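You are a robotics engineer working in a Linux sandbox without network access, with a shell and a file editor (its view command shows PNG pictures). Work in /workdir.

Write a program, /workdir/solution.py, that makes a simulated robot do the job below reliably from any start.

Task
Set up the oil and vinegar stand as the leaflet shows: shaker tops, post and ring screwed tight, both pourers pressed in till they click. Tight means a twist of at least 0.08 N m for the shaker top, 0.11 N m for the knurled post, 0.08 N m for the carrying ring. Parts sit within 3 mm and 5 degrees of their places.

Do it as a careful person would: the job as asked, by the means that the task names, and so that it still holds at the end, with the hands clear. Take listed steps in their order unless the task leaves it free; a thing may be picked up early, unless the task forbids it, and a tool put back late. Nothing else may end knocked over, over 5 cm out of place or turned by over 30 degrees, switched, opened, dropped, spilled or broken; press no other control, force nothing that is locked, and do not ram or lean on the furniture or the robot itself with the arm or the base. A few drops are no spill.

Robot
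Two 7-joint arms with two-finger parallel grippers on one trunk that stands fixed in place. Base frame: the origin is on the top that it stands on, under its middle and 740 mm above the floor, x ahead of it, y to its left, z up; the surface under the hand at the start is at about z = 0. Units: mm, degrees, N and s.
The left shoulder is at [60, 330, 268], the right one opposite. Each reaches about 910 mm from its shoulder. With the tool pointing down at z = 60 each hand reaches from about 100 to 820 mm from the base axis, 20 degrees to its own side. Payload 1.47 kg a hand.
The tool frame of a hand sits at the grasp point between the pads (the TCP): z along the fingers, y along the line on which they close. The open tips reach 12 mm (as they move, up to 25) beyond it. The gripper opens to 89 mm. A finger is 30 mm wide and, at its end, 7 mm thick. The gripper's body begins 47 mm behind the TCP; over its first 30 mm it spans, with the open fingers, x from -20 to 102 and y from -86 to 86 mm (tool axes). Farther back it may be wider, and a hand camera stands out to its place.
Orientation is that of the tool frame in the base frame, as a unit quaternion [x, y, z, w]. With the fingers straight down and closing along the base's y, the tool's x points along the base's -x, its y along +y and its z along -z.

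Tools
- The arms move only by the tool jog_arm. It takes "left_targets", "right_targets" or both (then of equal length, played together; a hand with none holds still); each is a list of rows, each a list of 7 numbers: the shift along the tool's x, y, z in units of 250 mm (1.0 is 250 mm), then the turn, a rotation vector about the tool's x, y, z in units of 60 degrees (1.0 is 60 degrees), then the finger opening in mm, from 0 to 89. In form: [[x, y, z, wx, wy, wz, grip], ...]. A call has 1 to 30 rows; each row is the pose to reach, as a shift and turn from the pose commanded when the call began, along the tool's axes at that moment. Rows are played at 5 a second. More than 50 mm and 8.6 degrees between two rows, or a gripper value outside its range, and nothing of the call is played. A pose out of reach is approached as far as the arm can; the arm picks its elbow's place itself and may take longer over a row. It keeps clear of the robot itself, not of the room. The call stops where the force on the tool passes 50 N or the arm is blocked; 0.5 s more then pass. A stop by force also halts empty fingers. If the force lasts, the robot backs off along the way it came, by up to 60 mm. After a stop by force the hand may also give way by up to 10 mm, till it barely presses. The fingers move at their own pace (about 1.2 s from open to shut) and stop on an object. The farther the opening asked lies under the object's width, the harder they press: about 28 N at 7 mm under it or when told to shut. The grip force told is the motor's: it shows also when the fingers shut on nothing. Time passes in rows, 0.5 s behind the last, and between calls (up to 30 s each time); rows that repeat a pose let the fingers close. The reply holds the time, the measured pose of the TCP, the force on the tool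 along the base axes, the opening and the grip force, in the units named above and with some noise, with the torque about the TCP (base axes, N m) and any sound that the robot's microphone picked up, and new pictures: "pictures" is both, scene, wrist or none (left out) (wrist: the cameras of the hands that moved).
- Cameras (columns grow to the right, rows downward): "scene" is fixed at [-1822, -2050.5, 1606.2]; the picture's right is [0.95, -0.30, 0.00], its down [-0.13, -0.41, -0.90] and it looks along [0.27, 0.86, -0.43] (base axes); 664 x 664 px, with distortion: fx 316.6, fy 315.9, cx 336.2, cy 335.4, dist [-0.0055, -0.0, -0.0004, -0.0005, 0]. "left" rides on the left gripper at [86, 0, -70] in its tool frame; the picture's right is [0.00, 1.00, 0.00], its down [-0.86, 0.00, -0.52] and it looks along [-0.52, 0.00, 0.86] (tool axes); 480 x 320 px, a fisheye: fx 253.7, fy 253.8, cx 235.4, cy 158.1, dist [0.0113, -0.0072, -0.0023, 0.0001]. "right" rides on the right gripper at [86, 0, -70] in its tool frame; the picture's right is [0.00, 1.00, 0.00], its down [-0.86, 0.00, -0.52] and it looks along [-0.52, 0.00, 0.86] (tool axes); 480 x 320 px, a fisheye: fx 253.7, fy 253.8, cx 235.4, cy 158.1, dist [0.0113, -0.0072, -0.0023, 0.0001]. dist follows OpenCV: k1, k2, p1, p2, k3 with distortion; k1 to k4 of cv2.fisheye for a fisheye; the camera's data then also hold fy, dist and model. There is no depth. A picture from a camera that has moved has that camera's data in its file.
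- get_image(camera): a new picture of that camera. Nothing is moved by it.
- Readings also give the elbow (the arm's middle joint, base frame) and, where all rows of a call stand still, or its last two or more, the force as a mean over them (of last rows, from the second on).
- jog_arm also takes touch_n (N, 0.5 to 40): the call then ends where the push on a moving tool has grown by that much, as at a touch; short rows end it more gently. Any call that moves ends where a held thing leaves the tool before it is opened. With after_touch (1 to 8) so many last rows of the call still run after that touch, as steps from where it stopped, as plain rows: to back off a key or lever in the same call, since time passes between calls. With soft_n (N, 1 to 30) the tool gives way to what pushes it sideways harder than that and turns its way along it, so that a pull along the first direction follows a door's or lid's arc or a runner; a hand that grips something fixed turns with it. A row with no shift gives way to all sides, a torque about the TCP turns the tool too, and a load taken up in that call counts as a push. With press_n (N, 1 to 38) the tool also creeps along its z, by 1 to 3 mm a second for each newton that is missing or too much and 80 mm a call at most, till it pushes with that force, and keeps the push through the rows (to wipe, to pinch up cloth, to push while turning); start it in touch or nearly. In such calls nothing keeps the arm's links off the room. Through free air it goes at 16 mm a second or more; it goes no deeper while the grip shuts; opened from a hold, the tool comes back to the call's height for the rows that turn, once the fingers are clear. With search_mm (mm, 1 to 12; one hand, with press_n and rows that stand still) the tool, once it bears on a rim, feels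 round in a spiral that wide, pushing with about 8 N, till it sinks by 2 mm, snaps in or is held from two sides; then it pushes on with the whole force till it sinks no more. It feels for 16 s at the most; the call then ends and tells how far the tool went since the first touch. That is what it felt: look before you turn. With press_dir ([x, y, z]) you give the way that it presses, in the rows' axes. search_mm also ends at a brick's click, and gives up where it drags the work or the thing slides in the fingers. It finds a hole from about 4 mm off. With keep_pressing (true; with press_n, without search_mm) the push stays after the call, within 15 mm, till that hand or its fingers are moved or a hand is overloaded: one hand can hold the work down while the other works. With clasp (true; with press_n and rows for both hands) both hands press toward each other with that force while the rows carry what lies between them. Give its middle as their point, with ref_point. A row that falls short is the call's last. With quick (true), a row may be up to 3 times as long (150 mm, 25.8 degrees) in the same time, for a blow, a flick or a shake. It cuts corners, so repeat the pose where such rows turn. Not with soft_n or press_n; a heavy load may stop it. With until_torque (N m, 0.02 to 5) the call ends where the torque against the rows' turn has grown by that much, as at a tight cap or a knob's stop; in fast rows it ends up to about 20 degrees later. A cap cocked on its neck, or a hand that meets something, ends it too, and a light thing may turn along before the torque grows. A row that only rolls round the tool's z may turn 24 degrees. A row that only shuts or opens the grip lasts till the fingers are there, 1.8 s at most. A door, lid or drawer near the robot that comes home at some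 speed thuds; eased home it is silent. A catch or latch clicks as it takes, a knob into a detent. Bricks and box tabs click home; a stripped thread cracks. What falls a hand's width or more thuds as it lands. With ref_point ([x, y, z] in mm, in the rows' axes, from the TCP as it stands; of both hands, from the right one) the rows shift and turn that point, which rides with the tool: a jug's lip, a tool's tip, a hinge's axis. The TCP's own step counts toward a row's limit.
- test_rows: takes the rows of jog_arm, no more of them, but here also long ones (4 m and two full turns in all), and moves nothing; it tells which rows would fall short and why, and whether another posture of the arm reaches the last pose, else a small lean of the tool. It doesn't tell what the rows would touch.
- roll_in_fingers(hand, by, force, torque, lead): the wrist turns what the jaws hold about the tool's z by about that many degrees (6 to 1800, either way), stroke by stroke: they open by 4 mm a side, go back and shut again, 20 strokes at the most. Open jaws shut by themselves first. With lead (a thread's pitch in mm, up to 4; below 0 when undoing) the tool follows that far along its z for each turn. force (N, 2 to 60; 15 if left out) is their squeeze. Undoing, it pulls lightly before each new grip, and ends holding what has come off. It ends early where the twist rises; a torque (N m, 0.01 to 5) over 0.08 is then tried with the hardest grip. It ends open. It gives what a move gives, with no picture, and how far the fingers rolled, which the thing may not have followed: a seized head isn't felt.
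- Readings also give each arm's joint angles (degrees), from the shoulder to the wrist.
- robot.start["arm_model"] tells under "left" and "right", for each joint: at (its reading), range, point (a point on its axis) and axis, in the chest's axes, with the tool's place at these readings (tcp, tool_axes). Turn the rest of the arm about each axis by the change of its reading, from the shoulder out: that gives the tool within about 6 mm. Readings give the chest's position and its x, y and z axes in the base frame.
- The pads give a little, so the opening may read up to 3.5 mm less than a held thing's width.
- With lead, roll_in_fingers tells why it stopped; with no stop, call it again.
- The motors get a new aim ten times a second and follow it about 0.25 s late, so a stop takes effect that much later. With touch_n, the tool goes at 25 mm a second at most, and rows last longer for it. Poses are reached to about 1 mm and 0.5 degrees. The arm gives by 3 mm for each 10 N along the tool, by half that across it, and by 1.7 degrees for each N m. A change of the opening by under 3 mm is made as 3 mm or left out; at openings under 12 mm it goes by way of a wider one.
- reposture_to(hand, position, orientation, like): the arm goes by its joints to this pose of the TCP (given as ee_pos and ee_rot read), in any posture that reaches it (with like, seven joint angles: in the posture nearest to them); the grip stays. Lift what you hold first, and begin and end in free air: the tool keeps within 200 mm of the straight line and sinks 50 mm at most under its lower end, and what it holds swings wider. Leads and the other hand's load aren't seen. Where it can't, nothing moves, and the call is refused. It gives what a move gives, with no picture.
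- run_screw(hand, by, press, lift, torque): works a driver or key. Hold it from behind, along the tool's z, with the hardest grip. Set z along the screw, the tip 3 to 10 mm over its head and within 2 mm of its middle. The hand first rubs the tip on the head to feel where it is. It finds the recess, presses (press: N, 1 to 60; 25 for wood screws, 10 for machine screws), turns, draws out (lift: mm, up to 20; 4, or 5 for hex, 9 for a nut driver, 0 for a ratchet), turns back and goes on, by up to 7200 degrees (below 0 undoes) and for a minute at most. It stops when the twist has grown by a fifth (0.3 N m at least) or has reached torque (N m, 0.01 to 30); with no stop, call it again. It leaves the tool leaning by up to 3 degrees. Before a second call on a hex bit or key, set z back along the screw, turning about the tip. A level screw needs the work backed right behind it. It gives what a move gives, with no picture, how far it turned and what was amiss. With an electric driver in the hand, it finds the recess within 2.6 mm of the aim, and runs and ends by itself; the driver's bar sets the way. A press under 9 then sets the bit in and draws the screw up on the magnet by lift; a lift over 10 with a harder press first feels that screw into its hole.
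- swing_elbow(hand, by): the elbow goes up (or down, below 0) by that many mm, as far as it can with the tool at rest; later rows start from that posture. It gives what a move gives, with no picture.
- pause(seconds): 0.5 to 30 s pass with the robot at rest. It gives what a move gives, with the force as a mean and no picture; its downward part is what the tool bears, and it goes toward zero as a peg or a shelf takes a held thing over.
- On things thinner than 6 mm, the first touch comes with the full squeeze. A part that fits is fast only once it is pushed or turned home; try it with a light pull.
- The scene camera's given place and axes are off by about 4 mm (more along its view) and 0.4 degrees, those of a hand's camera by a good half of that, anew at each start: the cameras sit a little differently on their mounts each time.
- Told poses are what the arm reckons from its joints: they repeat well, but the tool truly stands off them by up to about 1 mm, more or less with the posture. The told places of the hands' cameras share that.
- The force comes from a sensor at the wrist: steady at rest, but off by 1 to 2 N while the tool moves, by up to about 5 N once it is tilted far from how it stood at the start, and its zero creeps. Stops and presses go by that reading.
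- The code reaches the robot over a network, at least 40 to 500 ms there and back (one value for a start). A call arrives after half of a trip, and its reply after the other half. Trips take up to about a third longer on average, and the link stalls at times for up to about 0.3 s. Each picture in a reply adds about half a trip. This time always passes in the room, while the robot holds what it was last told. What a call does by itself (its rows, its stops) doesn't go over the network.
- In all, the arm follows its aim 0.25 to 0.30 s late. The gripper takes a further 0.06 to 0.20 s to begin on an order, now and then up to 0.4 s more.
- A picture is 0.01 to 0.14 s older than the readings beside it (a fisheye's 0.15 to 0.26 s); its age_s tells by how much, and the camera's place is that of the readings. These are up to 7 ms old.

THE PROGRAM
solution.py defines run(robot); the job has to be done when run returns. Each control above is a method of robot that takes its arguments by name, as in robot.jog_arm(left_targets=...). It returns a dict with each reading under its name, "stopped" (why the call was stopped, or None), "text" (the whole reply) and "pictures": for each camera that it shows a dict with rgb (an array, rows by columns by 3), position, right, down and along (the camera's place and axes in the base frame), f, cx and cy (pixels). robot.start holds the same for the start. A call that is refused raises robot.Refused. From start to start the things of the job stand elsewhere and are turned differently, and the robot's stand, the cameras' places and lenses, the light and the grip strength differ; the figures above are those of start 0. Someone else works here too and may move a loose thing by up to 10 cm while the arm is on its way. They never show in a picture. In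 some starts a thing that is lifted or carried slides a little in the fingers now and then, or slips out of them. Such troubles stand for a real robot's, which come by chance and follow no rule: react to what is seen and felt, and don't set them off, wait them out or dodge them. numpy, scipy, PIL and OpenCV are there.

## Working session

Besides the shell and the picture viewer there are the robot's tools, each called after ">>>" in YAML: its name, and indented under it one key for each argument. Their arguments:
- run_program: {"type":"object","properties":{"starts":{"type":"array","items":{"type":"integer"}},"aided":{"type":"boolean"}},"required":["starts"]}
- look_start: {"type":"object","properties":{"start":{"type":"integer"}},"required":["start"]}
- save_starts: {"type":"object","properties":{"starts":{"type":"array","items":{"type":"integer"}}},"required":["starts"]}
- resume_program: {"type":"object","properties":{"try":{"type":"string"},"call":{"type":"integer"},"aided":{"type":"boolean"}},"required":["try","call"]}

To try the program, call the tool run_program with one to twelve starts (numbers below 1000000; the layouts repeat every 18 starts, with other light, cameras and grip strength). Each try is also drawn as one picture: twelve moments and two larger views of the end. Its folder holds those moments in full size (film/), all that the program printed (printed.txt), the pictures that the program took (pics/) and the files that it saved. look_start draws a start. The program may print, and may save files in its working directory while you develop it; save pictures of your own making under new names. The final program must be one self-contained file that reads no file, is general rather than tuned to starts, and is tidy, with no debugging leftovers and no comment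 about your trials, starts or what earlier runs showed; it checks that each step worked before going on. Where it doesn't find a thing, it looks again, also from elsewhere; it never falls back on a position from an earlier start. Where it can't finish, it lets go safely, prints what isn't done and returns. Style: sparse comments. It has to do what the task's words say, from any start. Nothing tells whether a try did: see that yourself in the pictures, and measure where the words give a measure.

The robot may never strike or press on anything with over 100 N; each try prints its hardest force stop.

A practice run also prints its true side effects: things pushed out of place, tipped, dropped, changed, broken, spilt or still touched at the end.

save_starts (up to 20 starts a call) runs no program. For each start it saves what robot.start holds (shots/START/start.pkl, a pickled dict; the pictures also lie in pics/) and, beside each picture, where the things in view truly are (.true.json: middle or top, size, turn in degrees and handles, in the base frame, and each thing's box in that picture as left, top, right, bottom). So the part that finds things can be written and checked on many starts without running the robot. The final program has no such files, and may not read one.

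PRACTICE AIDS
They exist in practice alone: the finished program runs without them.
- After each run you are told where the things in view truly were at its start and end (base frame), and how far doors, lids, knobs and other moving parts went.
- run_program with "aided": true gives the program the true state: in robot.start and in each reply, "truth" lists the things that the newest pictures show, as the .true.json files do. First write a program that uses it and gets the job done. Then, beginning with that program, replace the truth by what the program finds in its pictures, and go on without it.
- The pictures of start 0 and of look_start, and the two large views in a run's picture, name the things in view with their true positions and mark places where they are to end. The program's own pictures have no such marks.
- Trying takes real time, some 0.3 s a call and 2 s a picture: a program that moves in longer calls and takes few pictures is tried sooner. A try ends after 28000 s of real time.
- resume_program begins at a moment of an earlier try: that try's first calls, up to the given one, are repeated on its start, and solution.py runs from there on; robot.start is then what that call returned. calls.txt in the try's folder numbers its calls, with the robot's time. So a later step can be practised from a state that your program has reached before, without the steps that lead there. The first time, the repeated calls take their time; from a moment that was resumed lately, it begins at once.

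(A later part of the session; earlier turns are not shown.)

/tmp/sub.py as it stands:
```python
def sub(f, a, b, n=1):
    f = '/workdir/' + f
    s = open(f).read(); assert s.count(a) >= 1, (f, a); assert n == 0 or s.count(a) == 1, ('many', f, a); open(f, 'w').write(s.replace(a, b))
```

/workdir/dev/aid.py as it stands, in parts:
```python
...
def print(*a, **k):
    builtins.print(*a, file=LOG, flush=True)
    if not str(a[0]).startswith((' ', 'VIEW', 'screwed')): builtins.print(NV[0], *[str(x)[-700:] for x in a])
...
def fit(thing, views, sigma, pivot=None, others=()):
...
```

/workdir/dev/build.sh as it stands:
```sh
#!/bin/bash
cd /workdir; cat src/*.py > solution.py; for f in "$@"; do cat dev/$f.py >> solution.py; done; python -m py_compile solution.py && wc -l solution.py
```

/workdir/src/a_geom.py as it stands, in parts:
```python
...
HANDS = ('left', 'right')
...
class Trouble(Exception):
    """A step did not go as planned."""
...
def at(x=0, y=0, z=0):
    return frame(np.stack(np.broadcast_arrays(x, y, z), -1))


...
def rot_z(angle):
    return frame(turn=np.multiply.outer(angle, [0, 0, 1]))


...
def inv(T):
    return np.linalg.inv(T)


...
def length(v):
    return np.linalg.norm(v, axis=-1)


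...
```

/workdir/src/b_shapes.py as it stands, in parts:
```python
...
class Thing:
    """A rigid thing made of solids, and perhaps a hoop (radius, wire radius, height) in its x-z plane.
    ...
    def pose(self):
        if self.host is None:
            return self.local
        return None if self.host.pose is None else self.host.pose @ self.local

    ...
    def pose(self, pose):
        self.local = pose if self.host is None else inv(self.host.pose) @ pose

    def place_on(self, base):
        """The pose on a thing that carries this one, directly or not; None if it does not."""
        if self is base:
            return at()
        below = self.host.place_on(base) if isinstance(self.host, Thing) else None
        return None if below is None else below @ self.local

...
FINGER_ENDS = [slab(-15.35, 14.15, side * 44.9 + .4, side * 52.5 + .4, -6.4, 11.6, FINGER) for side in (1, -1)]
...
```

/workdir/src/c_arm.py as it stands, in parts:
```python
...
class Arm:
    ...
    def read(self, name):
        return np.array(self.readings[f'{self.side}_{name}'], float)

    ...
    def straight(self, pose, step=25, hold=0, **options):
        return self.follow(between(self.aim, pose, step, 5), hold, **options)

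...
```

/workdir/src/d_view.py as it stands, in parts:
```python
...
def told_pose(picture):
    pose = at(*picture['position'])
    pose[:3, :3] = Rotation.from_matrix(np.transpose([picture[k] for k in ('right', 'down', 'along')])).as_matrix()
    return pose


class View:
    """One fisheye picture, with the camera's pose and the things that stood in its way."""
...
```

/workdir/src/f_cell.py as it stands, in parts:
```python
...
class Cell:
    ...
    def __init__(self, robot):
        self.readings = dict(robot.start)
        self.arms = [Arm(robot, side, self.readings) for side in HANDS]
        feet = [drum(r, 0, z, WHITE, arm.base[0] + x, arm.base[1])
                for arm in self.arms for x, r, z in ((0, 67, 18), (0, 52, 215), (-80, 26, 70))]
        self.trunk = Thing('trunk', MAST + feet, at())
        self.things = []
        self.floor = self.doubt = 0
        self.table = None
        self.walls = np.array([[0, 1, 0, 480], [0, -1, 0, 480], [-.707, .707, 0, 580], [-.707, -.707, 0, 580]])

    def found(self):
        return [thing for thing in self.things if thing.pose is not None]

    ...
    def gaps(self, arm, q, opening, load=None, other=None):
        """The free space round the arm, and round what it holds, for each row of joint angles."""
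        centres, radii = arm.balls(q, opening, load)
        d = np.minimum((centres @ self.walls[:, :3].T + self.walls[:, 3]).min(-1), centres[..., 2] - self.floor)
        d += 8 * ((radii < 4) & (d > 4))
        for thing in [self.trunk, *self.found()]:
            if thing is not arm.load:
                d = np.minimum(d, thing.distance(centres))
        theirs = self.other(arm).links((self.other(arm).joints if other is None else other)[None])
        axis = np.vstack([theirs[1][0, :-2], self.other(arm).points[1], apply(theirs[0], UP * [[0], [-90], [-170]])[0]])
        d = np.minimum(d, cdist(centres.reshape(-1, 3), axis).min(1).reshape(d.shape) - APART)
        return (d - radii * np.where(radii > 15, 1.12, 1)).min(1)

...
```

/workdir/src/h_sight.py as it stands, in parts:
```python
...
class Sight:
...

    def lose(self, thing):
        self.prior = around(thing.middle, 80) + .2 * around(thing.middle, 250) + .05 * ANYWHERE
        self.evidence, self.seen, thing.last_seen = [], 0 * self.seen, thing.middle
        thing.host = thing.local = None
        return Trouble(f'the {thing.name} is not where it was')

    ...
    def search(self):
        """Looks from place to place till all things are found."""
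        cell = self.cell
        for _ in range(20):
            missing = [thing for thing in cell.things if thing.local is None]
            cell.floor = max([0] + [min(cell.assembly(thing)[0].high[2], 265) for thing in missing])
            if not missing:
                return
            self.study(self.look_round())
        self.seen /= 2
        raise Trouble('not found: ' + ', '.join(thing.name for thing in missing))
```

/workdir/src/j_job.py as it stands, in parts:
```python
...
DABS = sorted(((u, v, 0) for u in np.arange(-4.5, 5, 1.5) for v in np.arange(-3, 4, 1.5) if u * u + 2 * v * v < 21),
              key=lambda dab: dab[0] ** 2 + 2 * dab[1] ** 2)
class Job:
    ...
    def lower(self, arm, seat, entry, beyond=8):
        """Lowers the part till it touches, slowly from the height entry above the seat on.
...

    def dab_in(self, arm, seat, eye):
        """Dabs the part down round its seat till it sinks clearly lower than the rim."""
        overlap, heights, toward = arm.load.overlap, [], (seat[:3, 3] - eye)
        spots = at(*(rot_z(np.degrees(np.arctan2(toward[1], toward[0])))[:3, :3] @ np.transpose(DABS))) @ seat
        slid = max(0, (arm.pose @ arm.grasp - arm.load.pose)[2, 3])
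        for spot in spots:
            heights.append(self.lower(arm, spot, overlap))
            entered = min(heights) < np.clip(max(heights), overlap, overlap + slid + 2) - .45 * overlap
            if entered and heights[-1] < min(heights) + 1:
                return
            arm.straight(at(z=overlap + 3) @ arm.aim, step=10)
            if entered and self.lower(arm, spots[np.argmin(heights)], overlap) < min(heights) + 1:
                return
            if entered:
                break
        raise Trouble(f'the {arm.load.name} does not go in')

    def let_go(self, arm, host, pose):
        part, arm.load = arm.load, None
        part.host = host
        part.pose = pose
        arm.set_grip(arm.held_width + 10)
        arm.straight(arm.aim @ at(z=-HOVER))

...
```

```bash
cd /workdir && python - <<'E'
exec(open('/tmp/sub.py').read())
sub('src/f_cell.py', "        self.things = []\n", "        self.things, self.last_places = [], []\n")
sub('src/f_cell.py', """        for thing in [self.trunk, *self.found()]:
            if thing is not arm.load:""", """        for thing in [self.trunk, *self.found(), *self.last_places]:
            if thing is not arm.load:""")
sub('src/h_sight.py', """    def lose(self, thing):
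""", """    def lose(self, thing):
        \"\"\"Gives up the thing's pose. The arms still keep off that place till it is found.\"\"\"
        self.cell.last_places += [Thing(each.name, each.hull, each.pose) for each in self.cell.found()
                                  if each.place_on(thing) is not None and not isinstance(each.host, Arm)]
""")
sub('src/h_sight.py', """            if not missing:
                return
""", """            if not missing:
                cell.last_places = []
                return
""")
s=open('src/j_job.py').read()
a=s.index("    def dab_in("); b=s.index("    def let_go(")
s=s[:a]+'''    def dab_in(self, arm, seat, eye):
        """Dabs the part down round its seat till one dab lies clearly lower than the rim, and ends as low as that."""
        overlap, heights, toward = arm.load.overlap, [], (seat[:3, 3] - eye)
        shifts = at(*(rot_z(np.degrees(np.arctan2(toward[1], toward[0])))[:3, :3] @ np.transpose(DABS)))
        slid = max(0, (arm.pose @ arm.grasp - arm.load.pose)[2, 3])

        def dab(spots, good):
            for spot in spots:
                if good():
                    return
                if heights:
                    arm.straight(at(z=overlap + 3) @ arm.aim, step=10)
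                heights.append(self.lower(arm, spot, overlap))
            if not good():
                raise Trouble(f'the {arm.load.name} does not go in')

        dab(shifts @ seat, lambda: heights and min(heights) < np.clip(max(heights), overlap, overlap + slid + 2) - .45 * overlap)
        dab(shifts[:9] @ shifts[np.argmin(heights)] @ seat, lambda: heights[-1] < min(heights) + 1)

'''+s[b:]
open('src/j_job.py','w').write(s)
E
sed -n '/def back_off/,/def fold_arms/p' src/j_job.py
```

```text
    def back_off(self, arm):
        arm.call('pause', seconds=1)
        if arm.lost_load():
            self.sight.lose(arm.load)
            arm.load = None
        if arm.load is None and arm.read('finger_force') > 5:
            arm.set_grip(arm.width + 12)
        if self.cell.gaps(arm, arm.joints[None], arm.width, arm.load_balls())[0] < 15 or arm.pose[2, 3] < 150:
            arm.straight(at(z=RISE) @ arm.aim if arm.load else arm.aim @ at(z=-40))

    def fold_arms(self):
```

```bash
cd /workdir && python - <<'E'
s=open('src/j_job.py').read()
a=s.index("    def dab_in("); b=s.index("    def let_go(")
s=s[:a]+'''    def dab_in(self, arm, seat, eye):
        """Dabs the part down round its seat till one dab proves clearly lower than the rim, then round that one."""
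        overlap, toward = arm.load.overlap, seat[:3, 3] - eye
        shifts = at(*(rot_z(np.degrees(np.arctan2(toward[1], toward[0])))[:3, :3] @ np.transpose(DABS)))
        slid = max(0, (arm.pose @ arm.grasp - arm.load.pose)[2, 3])
        spots, tried, heights, entered = list(shifts @ seat), [], [], False
        while spots:
            tried.append(spots.pop(0))
            heights.append(self.lower(arm, tried[-1], overlap))
            if not entered and min(heights) < np.clip(max(heights), overlap, overlap + slid + 2) - .45 * overlap:
                entered, spots = True, list(shifts[:9] @ tried[np.argmin(heights)])
            if entered and heights[-1] < min(heights) + 1:
                return
            arm.straight(at(z=overlap + 3) @ arm.aim, step=10)
        raise Trouble(f'the {arm.load.name} does not go in')

'''+s[b:]
open('src/j_job.py','w').write(s)
E
dev/build.sh aid lost
```

```text
1825 solution.py
```

>>> run_program:
  starts: [71,72,73,74]
  aided: true

```text
start 71: the simulator could not run this start; take another

start 72: the program ran to its end; ended at 969 s after 605 calls; force stops 0; side effects: none; picture: runs/056_start72/film.png
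truly, at the start (base frame, mm): salt shaker middle [272.0, 148.0, 29.0], turned -31.0 degrees; pepper shaker middle [229.0, -221.0, 29.0], turned 173.0 degrees; oil bottle middle [418.0, 136.0, 58.0], turned -130.0 degrees; vinegar bottle middle [150.0, 120.0, 58.0], turned -165.0 degrees; shaker top middle [257.0, -326.0, 9.0], turned 134.0 degrees; shaker top middle [179.0, -341.0, 9.0], turned -79.0 degrees; knurled post middle [368.0, -246.0, 75.0], turned -91.0 degrees; carrying ring middle [440.0, -21.0, 7.0], turned -56.0 degrees; pourer middle [67.0, -185.0, 11.0], turned -88.0 degrees; pourer middle [124.0, -161.0, 11.0], turned 48.0 degrees; fittings block middle [367.0, -306.0, 10.0], turned -91.0 degrees; marble plinth middle [305.0, -50.0, 20.0], turned -90.0 degrees; leaflet middle [635.0, -140.0, 133.0], turned -100.0 degrees
truly, at the end (base frame, mm): salt shaker middle [274.0, -15.0, 49.0], turned -94.0 degrees; pepper shaker middle [266.0, -105.0, 49.0], turned 175.0 degrees; oil bottle middle [340.0, -7.0, 78.0], turned -27.0 degrees; vinegar bottle middle [331.0, -123.0, 78.0], turned 100.0 degrees; shaker top middle [266.0, -105.0, 77.0], turned -102.0 degrees; shaker top middle [274.0, -15.0, 77.0], turned -20.0 degrees; knurled post middle [318.0, -63.0, 90.0], turned 39.0 degrees; carrying ring middle [318.0, -63.0, 179.0], turned 6.0 degrees; pourer middle [331.0, -123.0, 151.0], turned 15.0 degrees; pourer middle [340.0, -7.0, 151.0], turned 40.0 degrees
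8 lose plinth in check_stand [304.2 -49.6  20.1] truth [305.0, -50.0, 20.0] -90.0 0 err [-0.8  0.4  0.1]
8 the plinth is not where it was
14 dabs pepper shaker 3
17 lose plinth in check_stand [305.3 -50.3  19.8] truth [305.0, -50.0, 20.0] -90.0 0 err [ 0.3 -0.3 -0.2]
17 the plinth is not where it was
30 lose plinth in check_stand [305.  -49.9  20. ] truth [305.0, -50.0, 20.0] -90.0 0 err [ 0.   0.1 -0. ]
30 the plinth is not where it was
42 lose plinth in check_stand [304.8 -49.6  19.9] truth [305.0, -50.0, 20.0] -90.0 0 err [-0.2  0.4 -0.1]
42 the plinth is not where it was
53 lose plinth in check_stand [305.4 -49.9  20. ] truth [305.0, -50.0, 20.0] -90.0 0 err [ 0.4  0.1 -0. ]
53 the plinth is not where it was
73 not found: plinth
87 lose plinth in check_stand [304.8 -49.5  19.9] truth [305.0, -50.0, 20.0] -90.0 0 err [-0.2  0.5 -0.1]
87 the plinth is not where it was
101 The stand is set up.
101 cpu 117.883605683

start 73: the program ran to its end; ended at 897 s after 518 calls; force stops 0; side effects: none; picture: runs/056_start73/film.png
truly, at the start (base frame, mm): salt shaker middle [241.0, 56.0, 29.0], turned -151.0 degrees; pepper shaker middle [199.0, 108.0, 29.0], turned -60.0 degrees; oil bottle middle [27.0, 148.0, 58.0], turned -20.0 degrees; vinegar bottle middle [143.0, 48.0, 58.0], turned -103.0 degrees; shaker top middle [366.0, -253.0, 9.0], turned -34.0 degrees; shaker top middle [669.0, -63.0, 9.0], turned 92.0 degrees; knurled post middle [495.0, -181.0, 75.0], turned -54.0 degrees; carrying ring middle [208.0, -196.0, 7.0], turned -142.0 degrees; pourer middle [430.0, -17.0, 11.0], turned -145.0 degrees; pourer middle [395.0, -336.0, 11.0], turned 12.0 degrees; leaflet middle [474.0, 191.0, 133.0], turned -51.0 degrees; fittings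 block middle [530.0, -229.0, 10.0], turned -54.0 degrees; marble plinth middle [322.0, -102.0, 20.0], turned -45.0 degrees
truly, at the end (base frame, mm): salt shaker middle [265.0, -96.0, 49.0], turned 135.0 degrees; pepper shaker middle [328.0, -160.0, 49.0], turned -135.0 degrees; oil bottle middle [302.0, -40.0, 78.0], turned 131.0 degrees; vinegar bottle middle [384.0, -122.0, 78.0], turned -12.0 degrees; shaker top middle [265.0, -96.0, 77.0], turned -146.0 degrees; shaker top middle [328.0, -160.0, 77.0], turned -8.0 degrees; knurled post middle [330.0, -94.0, 90.0], turned -137.0 degrees; carrying ring middle [330.0, -94.0, 179.0], turned -44.0 degrees; pourer middle [302.0, -40.0, 151.0], turned -1.0 degrees; pourer middle [384.0, -122.0, 151.0], turned -29.0 degrees; leaflet middle [474.0, 191.0, 133.0], turned -51.0 degrees
8 lose plinth in check_stand [ 321.  -102.8   20.1] truth [322.0, -102.0, 20.0] -45.0 0 err [-1.  -0.8  0.1]
8 the plinth is not where it was
17 lose plinth in check_stand [ 321.2 -101.7   19.6] truth [322.0, -102.0, 20.0] -45.0 0 err [-0.8  0.3 -0.4]
17 the plinth is not where it was
30 lose plinth in check_stand [ 322.  -103.1   19.9] truth [322.0, -102.0, 20.0] -45.0 0 err [ 0.  -1.1 -0.1]
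30 the plinth is not where it was
42 lose plinth in check_stand [ 323.1 -102.5   19.7] truth [322.0, -102.0, 20.0] -45.0 0 err [ 1.1 -0.5 -0.3]
42 the plinth is not where it was
50 lose plinth in check_stand [ 322.1 -102.3   19.9] truth [322.0, -102.0, 20.0] -45.0 0 err [ 0.1 -0.3 -0.1]
50 the plinth is not where it was
68 lose plinth in check_stand [ 321.2 -103.4   20. ] truth [322.0, -102.0, 20.0] -45.0 0 err [-0.8 -1.4 -0. ]
68 the plinth is not where it was
82 The stand is set up.
82 cpu 86.490484518

start 74: the program ran to its end; ended at 1312 s after 857 calls; force stops 0; side effects: none; picture: runs/056_start74/film.png
truly, at the start (base frame, mm): salt shaker middle [464.0, -150.0, 29.0], turned -47.0 degrees; pepper shaker middle [757.0, 68.0, 29.0], turned -20.0 degrees; oil bottle middle [603.0, 94.0, 58.0], turned 79.0 degrees; vinegar bottle middle [772.0, -163.0, 58.0], turned 92.0 degrees; shaker top middle [320.0, 112.0, 9.0], turned 26.0 degrees; knurled post middle [267.0, -93.0, 75.0], turned -172.0 degrees; carrying ring middle [488.0, 142.0, 7.0], turned 97.0 degrees; pourer middle [287.0, -6.0, 11.0], turned 161.0 degrees; pourer middle [232.0, 11.0, 11.0], turned 95.0 degrees; leaflet middle [516.0, -363.0, 133.0], turned -178.0 degrees; marble plinth middle [450.0, -5.0, 20.0], turned -180.0 degrees; fittings block middle [208.0, -101.0, 10.0], turned -172.0 degrees
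truly, at the end (base frame, mm): salt shaker middle [497.0, 14.0, 49.0], turned -7.0 degrees; pepper shaker middle [408.0, 24.0, 49.0], turned -96.0 degrees; oil bottle middle [503.0, -53.0, 78.0], turned 133.0 degrees; vinegar bottle middle [388.0, -39.0, 78.0], turned 87.0 degrees; shaker top middle [408.0, 24.0, 77.0], turned 177.0 degrees; shaker top middle [497.0, 14.0, 77.0], turned 84.0 degrees; knurled post middle [447.0, -28.0, 90.0], turned 112.0 degrees; carrying ring middle [447.0, -28.0, 179.0], turned -8.0 degrees; pourer middle [388.0, -39.0, 151.0], turned 95.0 degrees; pourer middle [503.0, -53.0, 151.0], turned 43.0 degrees; leaflet middle [516.0, -363.0, 133.0], turned -178.0 degrees
7 lose plinth in check_stand [447.1   0.4  20.1] truth [450.0, -5.0, 20.0] -180.0 0 err [-2.9  5.4  0.1]
7 the plinth is not where it was
10 dabs salt shaker 23
10 the salt shaker does not go in
11 dabs salt shaker 17
14 dabs pepper shaker 3
17 lose plinth in check_stand [449.   -4.1  19.5] truth [450.0, -5.0, 20.0] -180.0 0 err [-1.   0.9 -0.5]
17 the plinth is not where it was
25 dabs shaker top 2
30 lose plinth in check_stand [453.3  -1.5  21.7] truth [450.0, -5.0, 20.0] -180.0 0 err [3.3 3.5 1.7]
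30 the plinth is not where it was
45 stopped in row 7 (left hand): the held thing left the tool; the commanded pose is now the measured one
45 lose carrying ring in back_off [488.5 143.4  28.3] truth [488.0, 142.0, 7.0] 97.0 98 err [ 0.5  1.4 21.3]
47 refound carrying ring 2 0.88 [490.1 142.2   6.7] 98.0 truth [489.0, 142.0, 7.0] 96.0 98 err [ 1.1  0.2 -0.3]
49 lose plinth in check_stand [450.2  -5.3  19.6] truth [450.0, -5.0, 20.0] 180.0 0 err [ 0.2 -0.3 -0.4]
49 the plinth is not where it was
59 lose plinth in check_stand [452.6  -8.4  19.9] truth [450.0, -5.0, 20.0] 180.0 0 err [ 2.6 -3.4 -0.1]
59 the plinth is not where it was
79 not found: plinth
97 stopped (right hand): the held thing left the tool; the commanded pose is now the measured one
97 lose oil bottle in back_off [369.  -46.6 342. ] truth [248.0, 125.0, 269.0] -156.0 2 err [ 121.  -171.6   73. ]
100 refound oil bottle 3 0.71 [ 357.2 -199.6   23. ] 90.0 truth [353.0, -203.0, 22.0] -173.0 91 err [4.2 3.4 1. ]
111 lose plinth in check_stand [453.4  -1.8  20.3] truth [450.0, -5.0, 20.0] 180.0 0 err [3.4 3.2 0.3]
111 the plinth is not where it was
123 The stand is set up.
123 cpu 141.01705442
```

```bash
cd /workdir && export OMP_NUM_THREADS=1; cat > /tmp/t3.py <<'E'
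import pickle,glob,sys
for run in sys.argv[1:]:
    last=None
    for f in sorted(glob.glob(f'/workdir/runs/{run}/v???.pkl')):
        v=pickle.load(open(f,'rb')); p=[t for t in v['truth'] if 'plinth' in t['name']]
        if p:
            s=[*p[0]['centre'][:2],p[0]['yaw']%360]
            if last and max(abs(a-b) for a,b in zip(s,last))>1.5: print(run,f[-7:-4],v['why'],last,s)
            last=s
E
python /tmp/t3.py 056_start72 056_start74; f=runs/056_start74/log.txt; grep "cal \|VIEW\|fit plinth\|found plinth\|fit salt" $f | head -36 | cut -c1-150; grep "cal " runs/055_start74/log.txt | head -12 | tr '\n' ' '
```

```text
056_start72 088 search [305.0, -50.0, 270.0] [306.0, -63.0, 266.0]
056_start74 112 search [450.0, -5.0, 180.0] [449.0, -17.0, 173.0]
    cal 0.66 [ 2.9 -2.6  0.4]
    cal 0.68 [ 4.5 -4.2 -6.5]
    cal 0.66 [ 2.9 -2.6  0.3]
VIEW 1 fold_arms left cpu 0
    cal 0.52 [ 4.4 -4.1 -6.7]
VIEW 2 fold_arms right cpu 1
  found plinth 2 0.76 [451.   -5.2  20.1] 0.0 truth [450.0, -5.0, 20.0] -180.0 0 err [ 1.  -0.2  0.1]
    cal 0.62 [ 4.4 -4.2 -6.3]
VIEW 3 search right cpu 5
    cal 0.64 [ 4.4 -4.2 -6.4]
VIEW 4 search right cpu 8
    cal 0.36 [ 0.9 -1.8 -1.7]
VIEW 5 search right cpu 10
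VIEW 6 pick right cpu 11
    fit plinth 0.65 moved [-3.9  5.6  0. ] [0.  0.  0.7] truth [450.0, -5.0, 20.0] -180.0 0 err [-2.9  5.4  0.1]
    fit plinth 0.66 moved [-3.9  5.6  0. ] [0.  0.  0.7] truth [450.0, -5.0, 20.0] -180.0 0 err [-2.9  5.4  0.1]
    fit salt shaker 0.72 moved [-1.8  1.7  0. ] [ 0.   0.  -7.8] truth [464.0, -150.0, 29.0] -47.0 0 err [-0.9  1.9 -0.1]
VIEW 7 bring_over right cpu 12
    fit salt shaker 0.38 moved [-0.6  0.3  1.2] [ 0.5 -0.   0.2] truth [492.0, 34.0, 89.0] 0.0 0 err [-0.3  1.1  2.5]
    fit salt shaker 0.41 moved [ 0.  -6.4  7. ] [-0.9  0.1  0.2] truth [492.0, 34.0, 89.0] 0.0 0 err [0.3 3.1 5.3]
    fit salt shaker 0.4 moved [-0.1 -1.5 -4. ] [10.2  0.1 -0.1] truth [492.0, 34.0, 89.0] 0.0 0 err [  0.2   2.4 -14.1]
    fit salt shaker 0.41 moved [-0.2 -0.2  0.7] [8.1 0.1 0.2] truth [492.0, 34.0, 89.0] 0.0 0 err [ 0.1 -3.1 -1.3]
    fit salt shaker 0.45 moved [-0.1 -3.4  1.4] [11.7  0.1  0.1] truth [492.0, 34.0, 89.0] 0.0 0 err [ 0.3 -8.1 -8.9]
    fit salt shaker 0.47 moved [-0.3  7.  -1.2] [9.  0.1 0.1] truth [492.0, 34.0, 89.0] 0.0 0 err [ 0.  -4.5 -3.2]
    fit salt shaker 0.5 moved [-0.1  4.4  1.2] [11.8  0.1  0.1] truth [492.0, 34.0, 89.0] 0.0 0 err [ 0.3 -8.4 -9.1]
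VIEW 8 search right cpu 13
VIEW 9 search right cpu 13
  found plinth 2 0.84 [447.2  -1.   20.1] 0.0 truth [450.0, -5.0, 20.0] -180.0 0 err [-2.8  4.   0.1]
VIEW 10 bring_over right cpu 14
    fit salt shaker 0.41 moved [-0.5  0.2  1. ] [ 0.4 -0.   0.2] truth [492.0, 35.0, 89.0] 0.0 0 err [-0.3  0.8  2. ]
    fit salt shaker 0.42 moved [-0.1 -6.9  6.1] [-0.6  0.1  0.2] truth [492.0, 35.0, 89.0] 0.0 0 err [0.1 2.2 4. ]
    fit salt shaker 0.39 moved [ 0.  -2.4 -2.6] [5.8 0.1 0. ] truth [492.0, 35.0, 89.0] 0.0 0 err [  0.2   3.5 -12.8]
    fit salt shaker 0.49 moved [-0.4 -0.4  0.1] [8.3 0.1 0.2] truth [492.0, 35.0, 89.0] 0.0 0 err [-0.2 -3.9 -2.3]
    fit salt shaker 0.52 moved [-0.  -3.4  1.3] [12.   0.1  0.1] truth [492.0, 35.0, 89.0] 0.0 0 err [ 0.2 -8.7 -9.4]
    fit salt shaker 0.5 moved [-0.5  7.5 -0.1] [8.6 0.1 0.2] truth [492.0, 35.0, 89.0] 0.0 0 err [-0.2 -4.1 -2.5]
    fit salt shaker 0.53 moved [-0.5  7.6  8. ] [8.7 0.1 0. ] truth [492.0, 35.0, 89.0] 0.0 0 err [-0.2 -4.1 -2.4]
    cal 0.66 [ 2.9 -2.6  0.4]     cal 0.69 [ 4.5 -4.2 -6.4]     cal 0.66 [ 2.9 -2.6  0.3]     cal 0.59 [ 4.4 -4.2 -6.5]     cal 0.61 [ 4.4 -4.2 -6.5]     cal 0.62 [ 4.4 -4.2 -6.5]     cal 0.64 [ 4.4 -4.3 -6.3]     cal 0.65 [ 2.8 -2.6  0.4]     cal 0.65 [ 2.8 -2.6  0.4]     cal 0.64 [ 2.8 -2.6  0.4] 
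```

```bash
cd /workdir && export OMP_NUM_THREADS=1; grep -h "  cal " runs/0{39,4,5}*/log.txt | awk '{print $2}' | sort -n | awk '{a[NR]=$1} END{for(i=1;i<=12;i++) printf "%s ",a[i]; print "| med",a[int(NR/2)],NR}'
cat > /tmp/t4.py <<'E'
exec(open('/workdir/dev/load.py').read())
rows=[]
for d in sorted(glob.glob('/workdir/runs/0[45]*')):
    fs=sorted(glob.glob(d+'/v00[1-5].pkl'))
    ds=[pickle.load(open(f,'rb')) for f in fs]
    for side in HANDS:
        vs=[]
        for x in ds:
            if x['side']==side and x['width']>88:
                p=dict(x['picture']); p['rgb']=cv2.imdecode(p['rgb'],1); told=inv(x['tcp'])@told_pose(p); vs.append(View(p,told))
        if not vs: continue
        out=[]; t0=time.time()
        for k in range(8):
            f=Thing('fingers',FINGER_ENDS,at()); out.append([fit(f,vs,[2,2,3.5,.2,.2,.2],told),*f.pose[:3,3]])
        out=np.array(out); b=out[out[:,0].argmax()]
        rows.append((length(b[1:]),os.path.basename(d),side,len(vs),b,(length(out[:,1:]-b[1:])>1).sum(),round((time.time()-t0)/8,2)))
rows.sort(key=lambda r:-r[0])
for i,r in enumerate(rows):
    if i<6 or r[5]: print(*r[1:])
print(len(rows), np.std([r[4][1:] for r in rows],0))
E
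python /tmp/t4.py
```

```text
0.36 0.44 0.46 0.52 0.55 0.56 0.57 0.58 0.58 0.58 0.59 0.59 | med 0.65 501
054_start74 right 3 [ 0.56  4.02 -4.63 -7.04] 0 0.07
055_start74 right 4 [ 0.62  4.18 -4.6  -6.74] 0 0.15
056_start74 right 4 [ 0.63  3.96 -4.77 -6.72] 0 0.16
053_start65 right 3 [ 0.64  3.79 -3.3  -4.57] 0 0.13
053_start67 right 3 [ 0.64  3.68 -2.78 -4.66] 0 0.1
056_start72 left 1 [ 0.69 -0.46 -0.94  6.36] 0 0.05
104 [2.09 1.62 2.52]
```

```bash
cd /workdir && f=runs/056_start72/log.txt; n=$(grep -n "^VIEW 87 " $f | cut -d: -f1); m=$(grep -n "^VIEW 88 " $f | cut -d: -f1); sed -n "$((n-1)),$((m))p" $f | cut -c1-150;  f=runs/056_start74/log.txt; n=$(grep -n "^VIEW 111 " $f | cut -d: -f1); m=$(grep -n "^VIEW 112 " $f | cut -d: -f1); sed -n "$((n-1)),$((m))p" $f | cut -c1-150
```

```text
  814 l rep  [353.1  18.1 194.6] q [  16   39    2  100   55  116 -146] w 21.6 F [-0.2 -0.3 -0.5] Tz -0.03  {'head pan, tilt': [-8.5, 64.6]}
VIEW 87 bring_over left cpu 103
    fit pourer 0.84 moved [-0.8  0.   0. ] [-0.1  0.3 -0. ] truth [336.0, 8.0, 194.0] 14.0 0 err [-0.8  0.3 -2. ]
lose plinth in check_stand [304.8 -49.5  19.9] truth [305.0, -50.0, 20.0] -90.0 0 err [-0.2  0.5 -0.1]
the plinth is not where it was
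  820 l rep  [349.9   0.6 210.7] q [  25   23   -1  103   45  101 -132] w 21.6 F [-0.3  0.  -0.5] Tz 0.00  {'head pan, tilt': [-8.5, 64.6]}
  821 l rep  [292.4 -28.3 198.9] q [  43   10    5  110   16   82 -111] w 21.6 F [12.1 14.5 14.6] Tz 0.63  {'head pan, tilt': [-8.5, 64.6]}
  823 l rep  [ 220.2 -112.6  247.3] q [ 57  -2  17 116 -10  65 -92] w 21.6 F [ 0.   0.7 -0.6] Tz -0.02  {'head pan, tilt': [-8.5, 64.6]}
VIEW 88 search left cpu 103
  1187 l rep  [523.1 -12.5 192.4] q [   8   51    2   86   80  108 -137] w 21.5 F [ 2.1 -8.   0.6] Tz -0.85  
VIEW 111 bring_over left cpu 130
    fit pourer 0.82 moved [-0.9 -0.5 -0.2] [-0.6  0.5 -0.1] truth [511.0, -32.0, 194.0] 50.0 0 err [ 0.6  0.6 -1.6]
lose plinth in check_stand [453.4  -1.8  20.3] truth [450.0, -5.0, 20.0] 180.0 0 err [3.4 3.2 0.3]
the plinth is not where it was
  1194 l rep  [459.4 -73.3 174.6] q [  26   45    4   71   39   97 -121] w 21.5 F [11.5 -2.5  0.8] Tz -0.75  
  1195 l rep  [ 489.3 -139.6  272.6] q [  46   36    2   59    1   86 -106] w 21.5 F [-0.5  0.6  0.5] Tz 0.00  
VIEW 112 search left cpu 130
```

```bash
cd /workdir && ls && ls src dev && wc -l src/* && cat dev/build.sh && cat /tmp/sub.py
```

```text
__pycache__
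dev
pics
runs
shots
solution.py
src
start0
dev:
aid.py
aid_detect.py
base.py
bias.py
build.sh
cal.py
cam.py
colours.py
crop.py
det.py
detplot.py
dims.py
dims2.py
dims3.py
drag.py
e1.py
evalfit.py
ex.py
feas.py
final.py
fing.py
first.py
grid.py
inhand.py
joint.py
kin.py
last.sh
load.py
log.sh
lost.py
margins.py
mat.py
mc.py
mk.sh
mkresume.py
mont.py
recal.py
refind.py
refinds.py
replay.py
resid.py
restudy.py
resume.py
setup.py
show.py
slide.py
slide2.py
slides.py
solution_v12.py
studyshow.py
survey.py
t1.py
t2.py
t3.py
t4.py
t5.py
t6.py
t7.py
t8.py
tops.py
truthpose.py
why.py
world.py
x_ring.py

src:
a_geom.py
b_shapes.py
c_arm.py
d_view.py
e_parts.py
f_cell.py
g_find.py
h_sight.py
j_job.py
   81 src/a_geom.py
  221 src/b_shapes.py
  185 src/c_arm.py
  159 src/d_view.py
  105 src/e_parts.py
  246 src/f_cell.py
  121 src/g_find.py
  242 src/h_sight.py
  355 src/j_job.py
 1715 total
#!/bin/bash
cd /workdir; cat src/*.py > solution.py; for f in "$@"; do cat dev/$f.py >> solution.py; done; python -m py_compile solution.py && wc -l solution.py
def sub(f, a, b, n=1):
    f = '/workdir/' + f
    s = open(f).read(); assert s.count(a) >= 1, (f, a); assert n == 0 or s.count(a) == 1, ('many', f, a); open(f, 'w').write(s.replace(a, b))
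```

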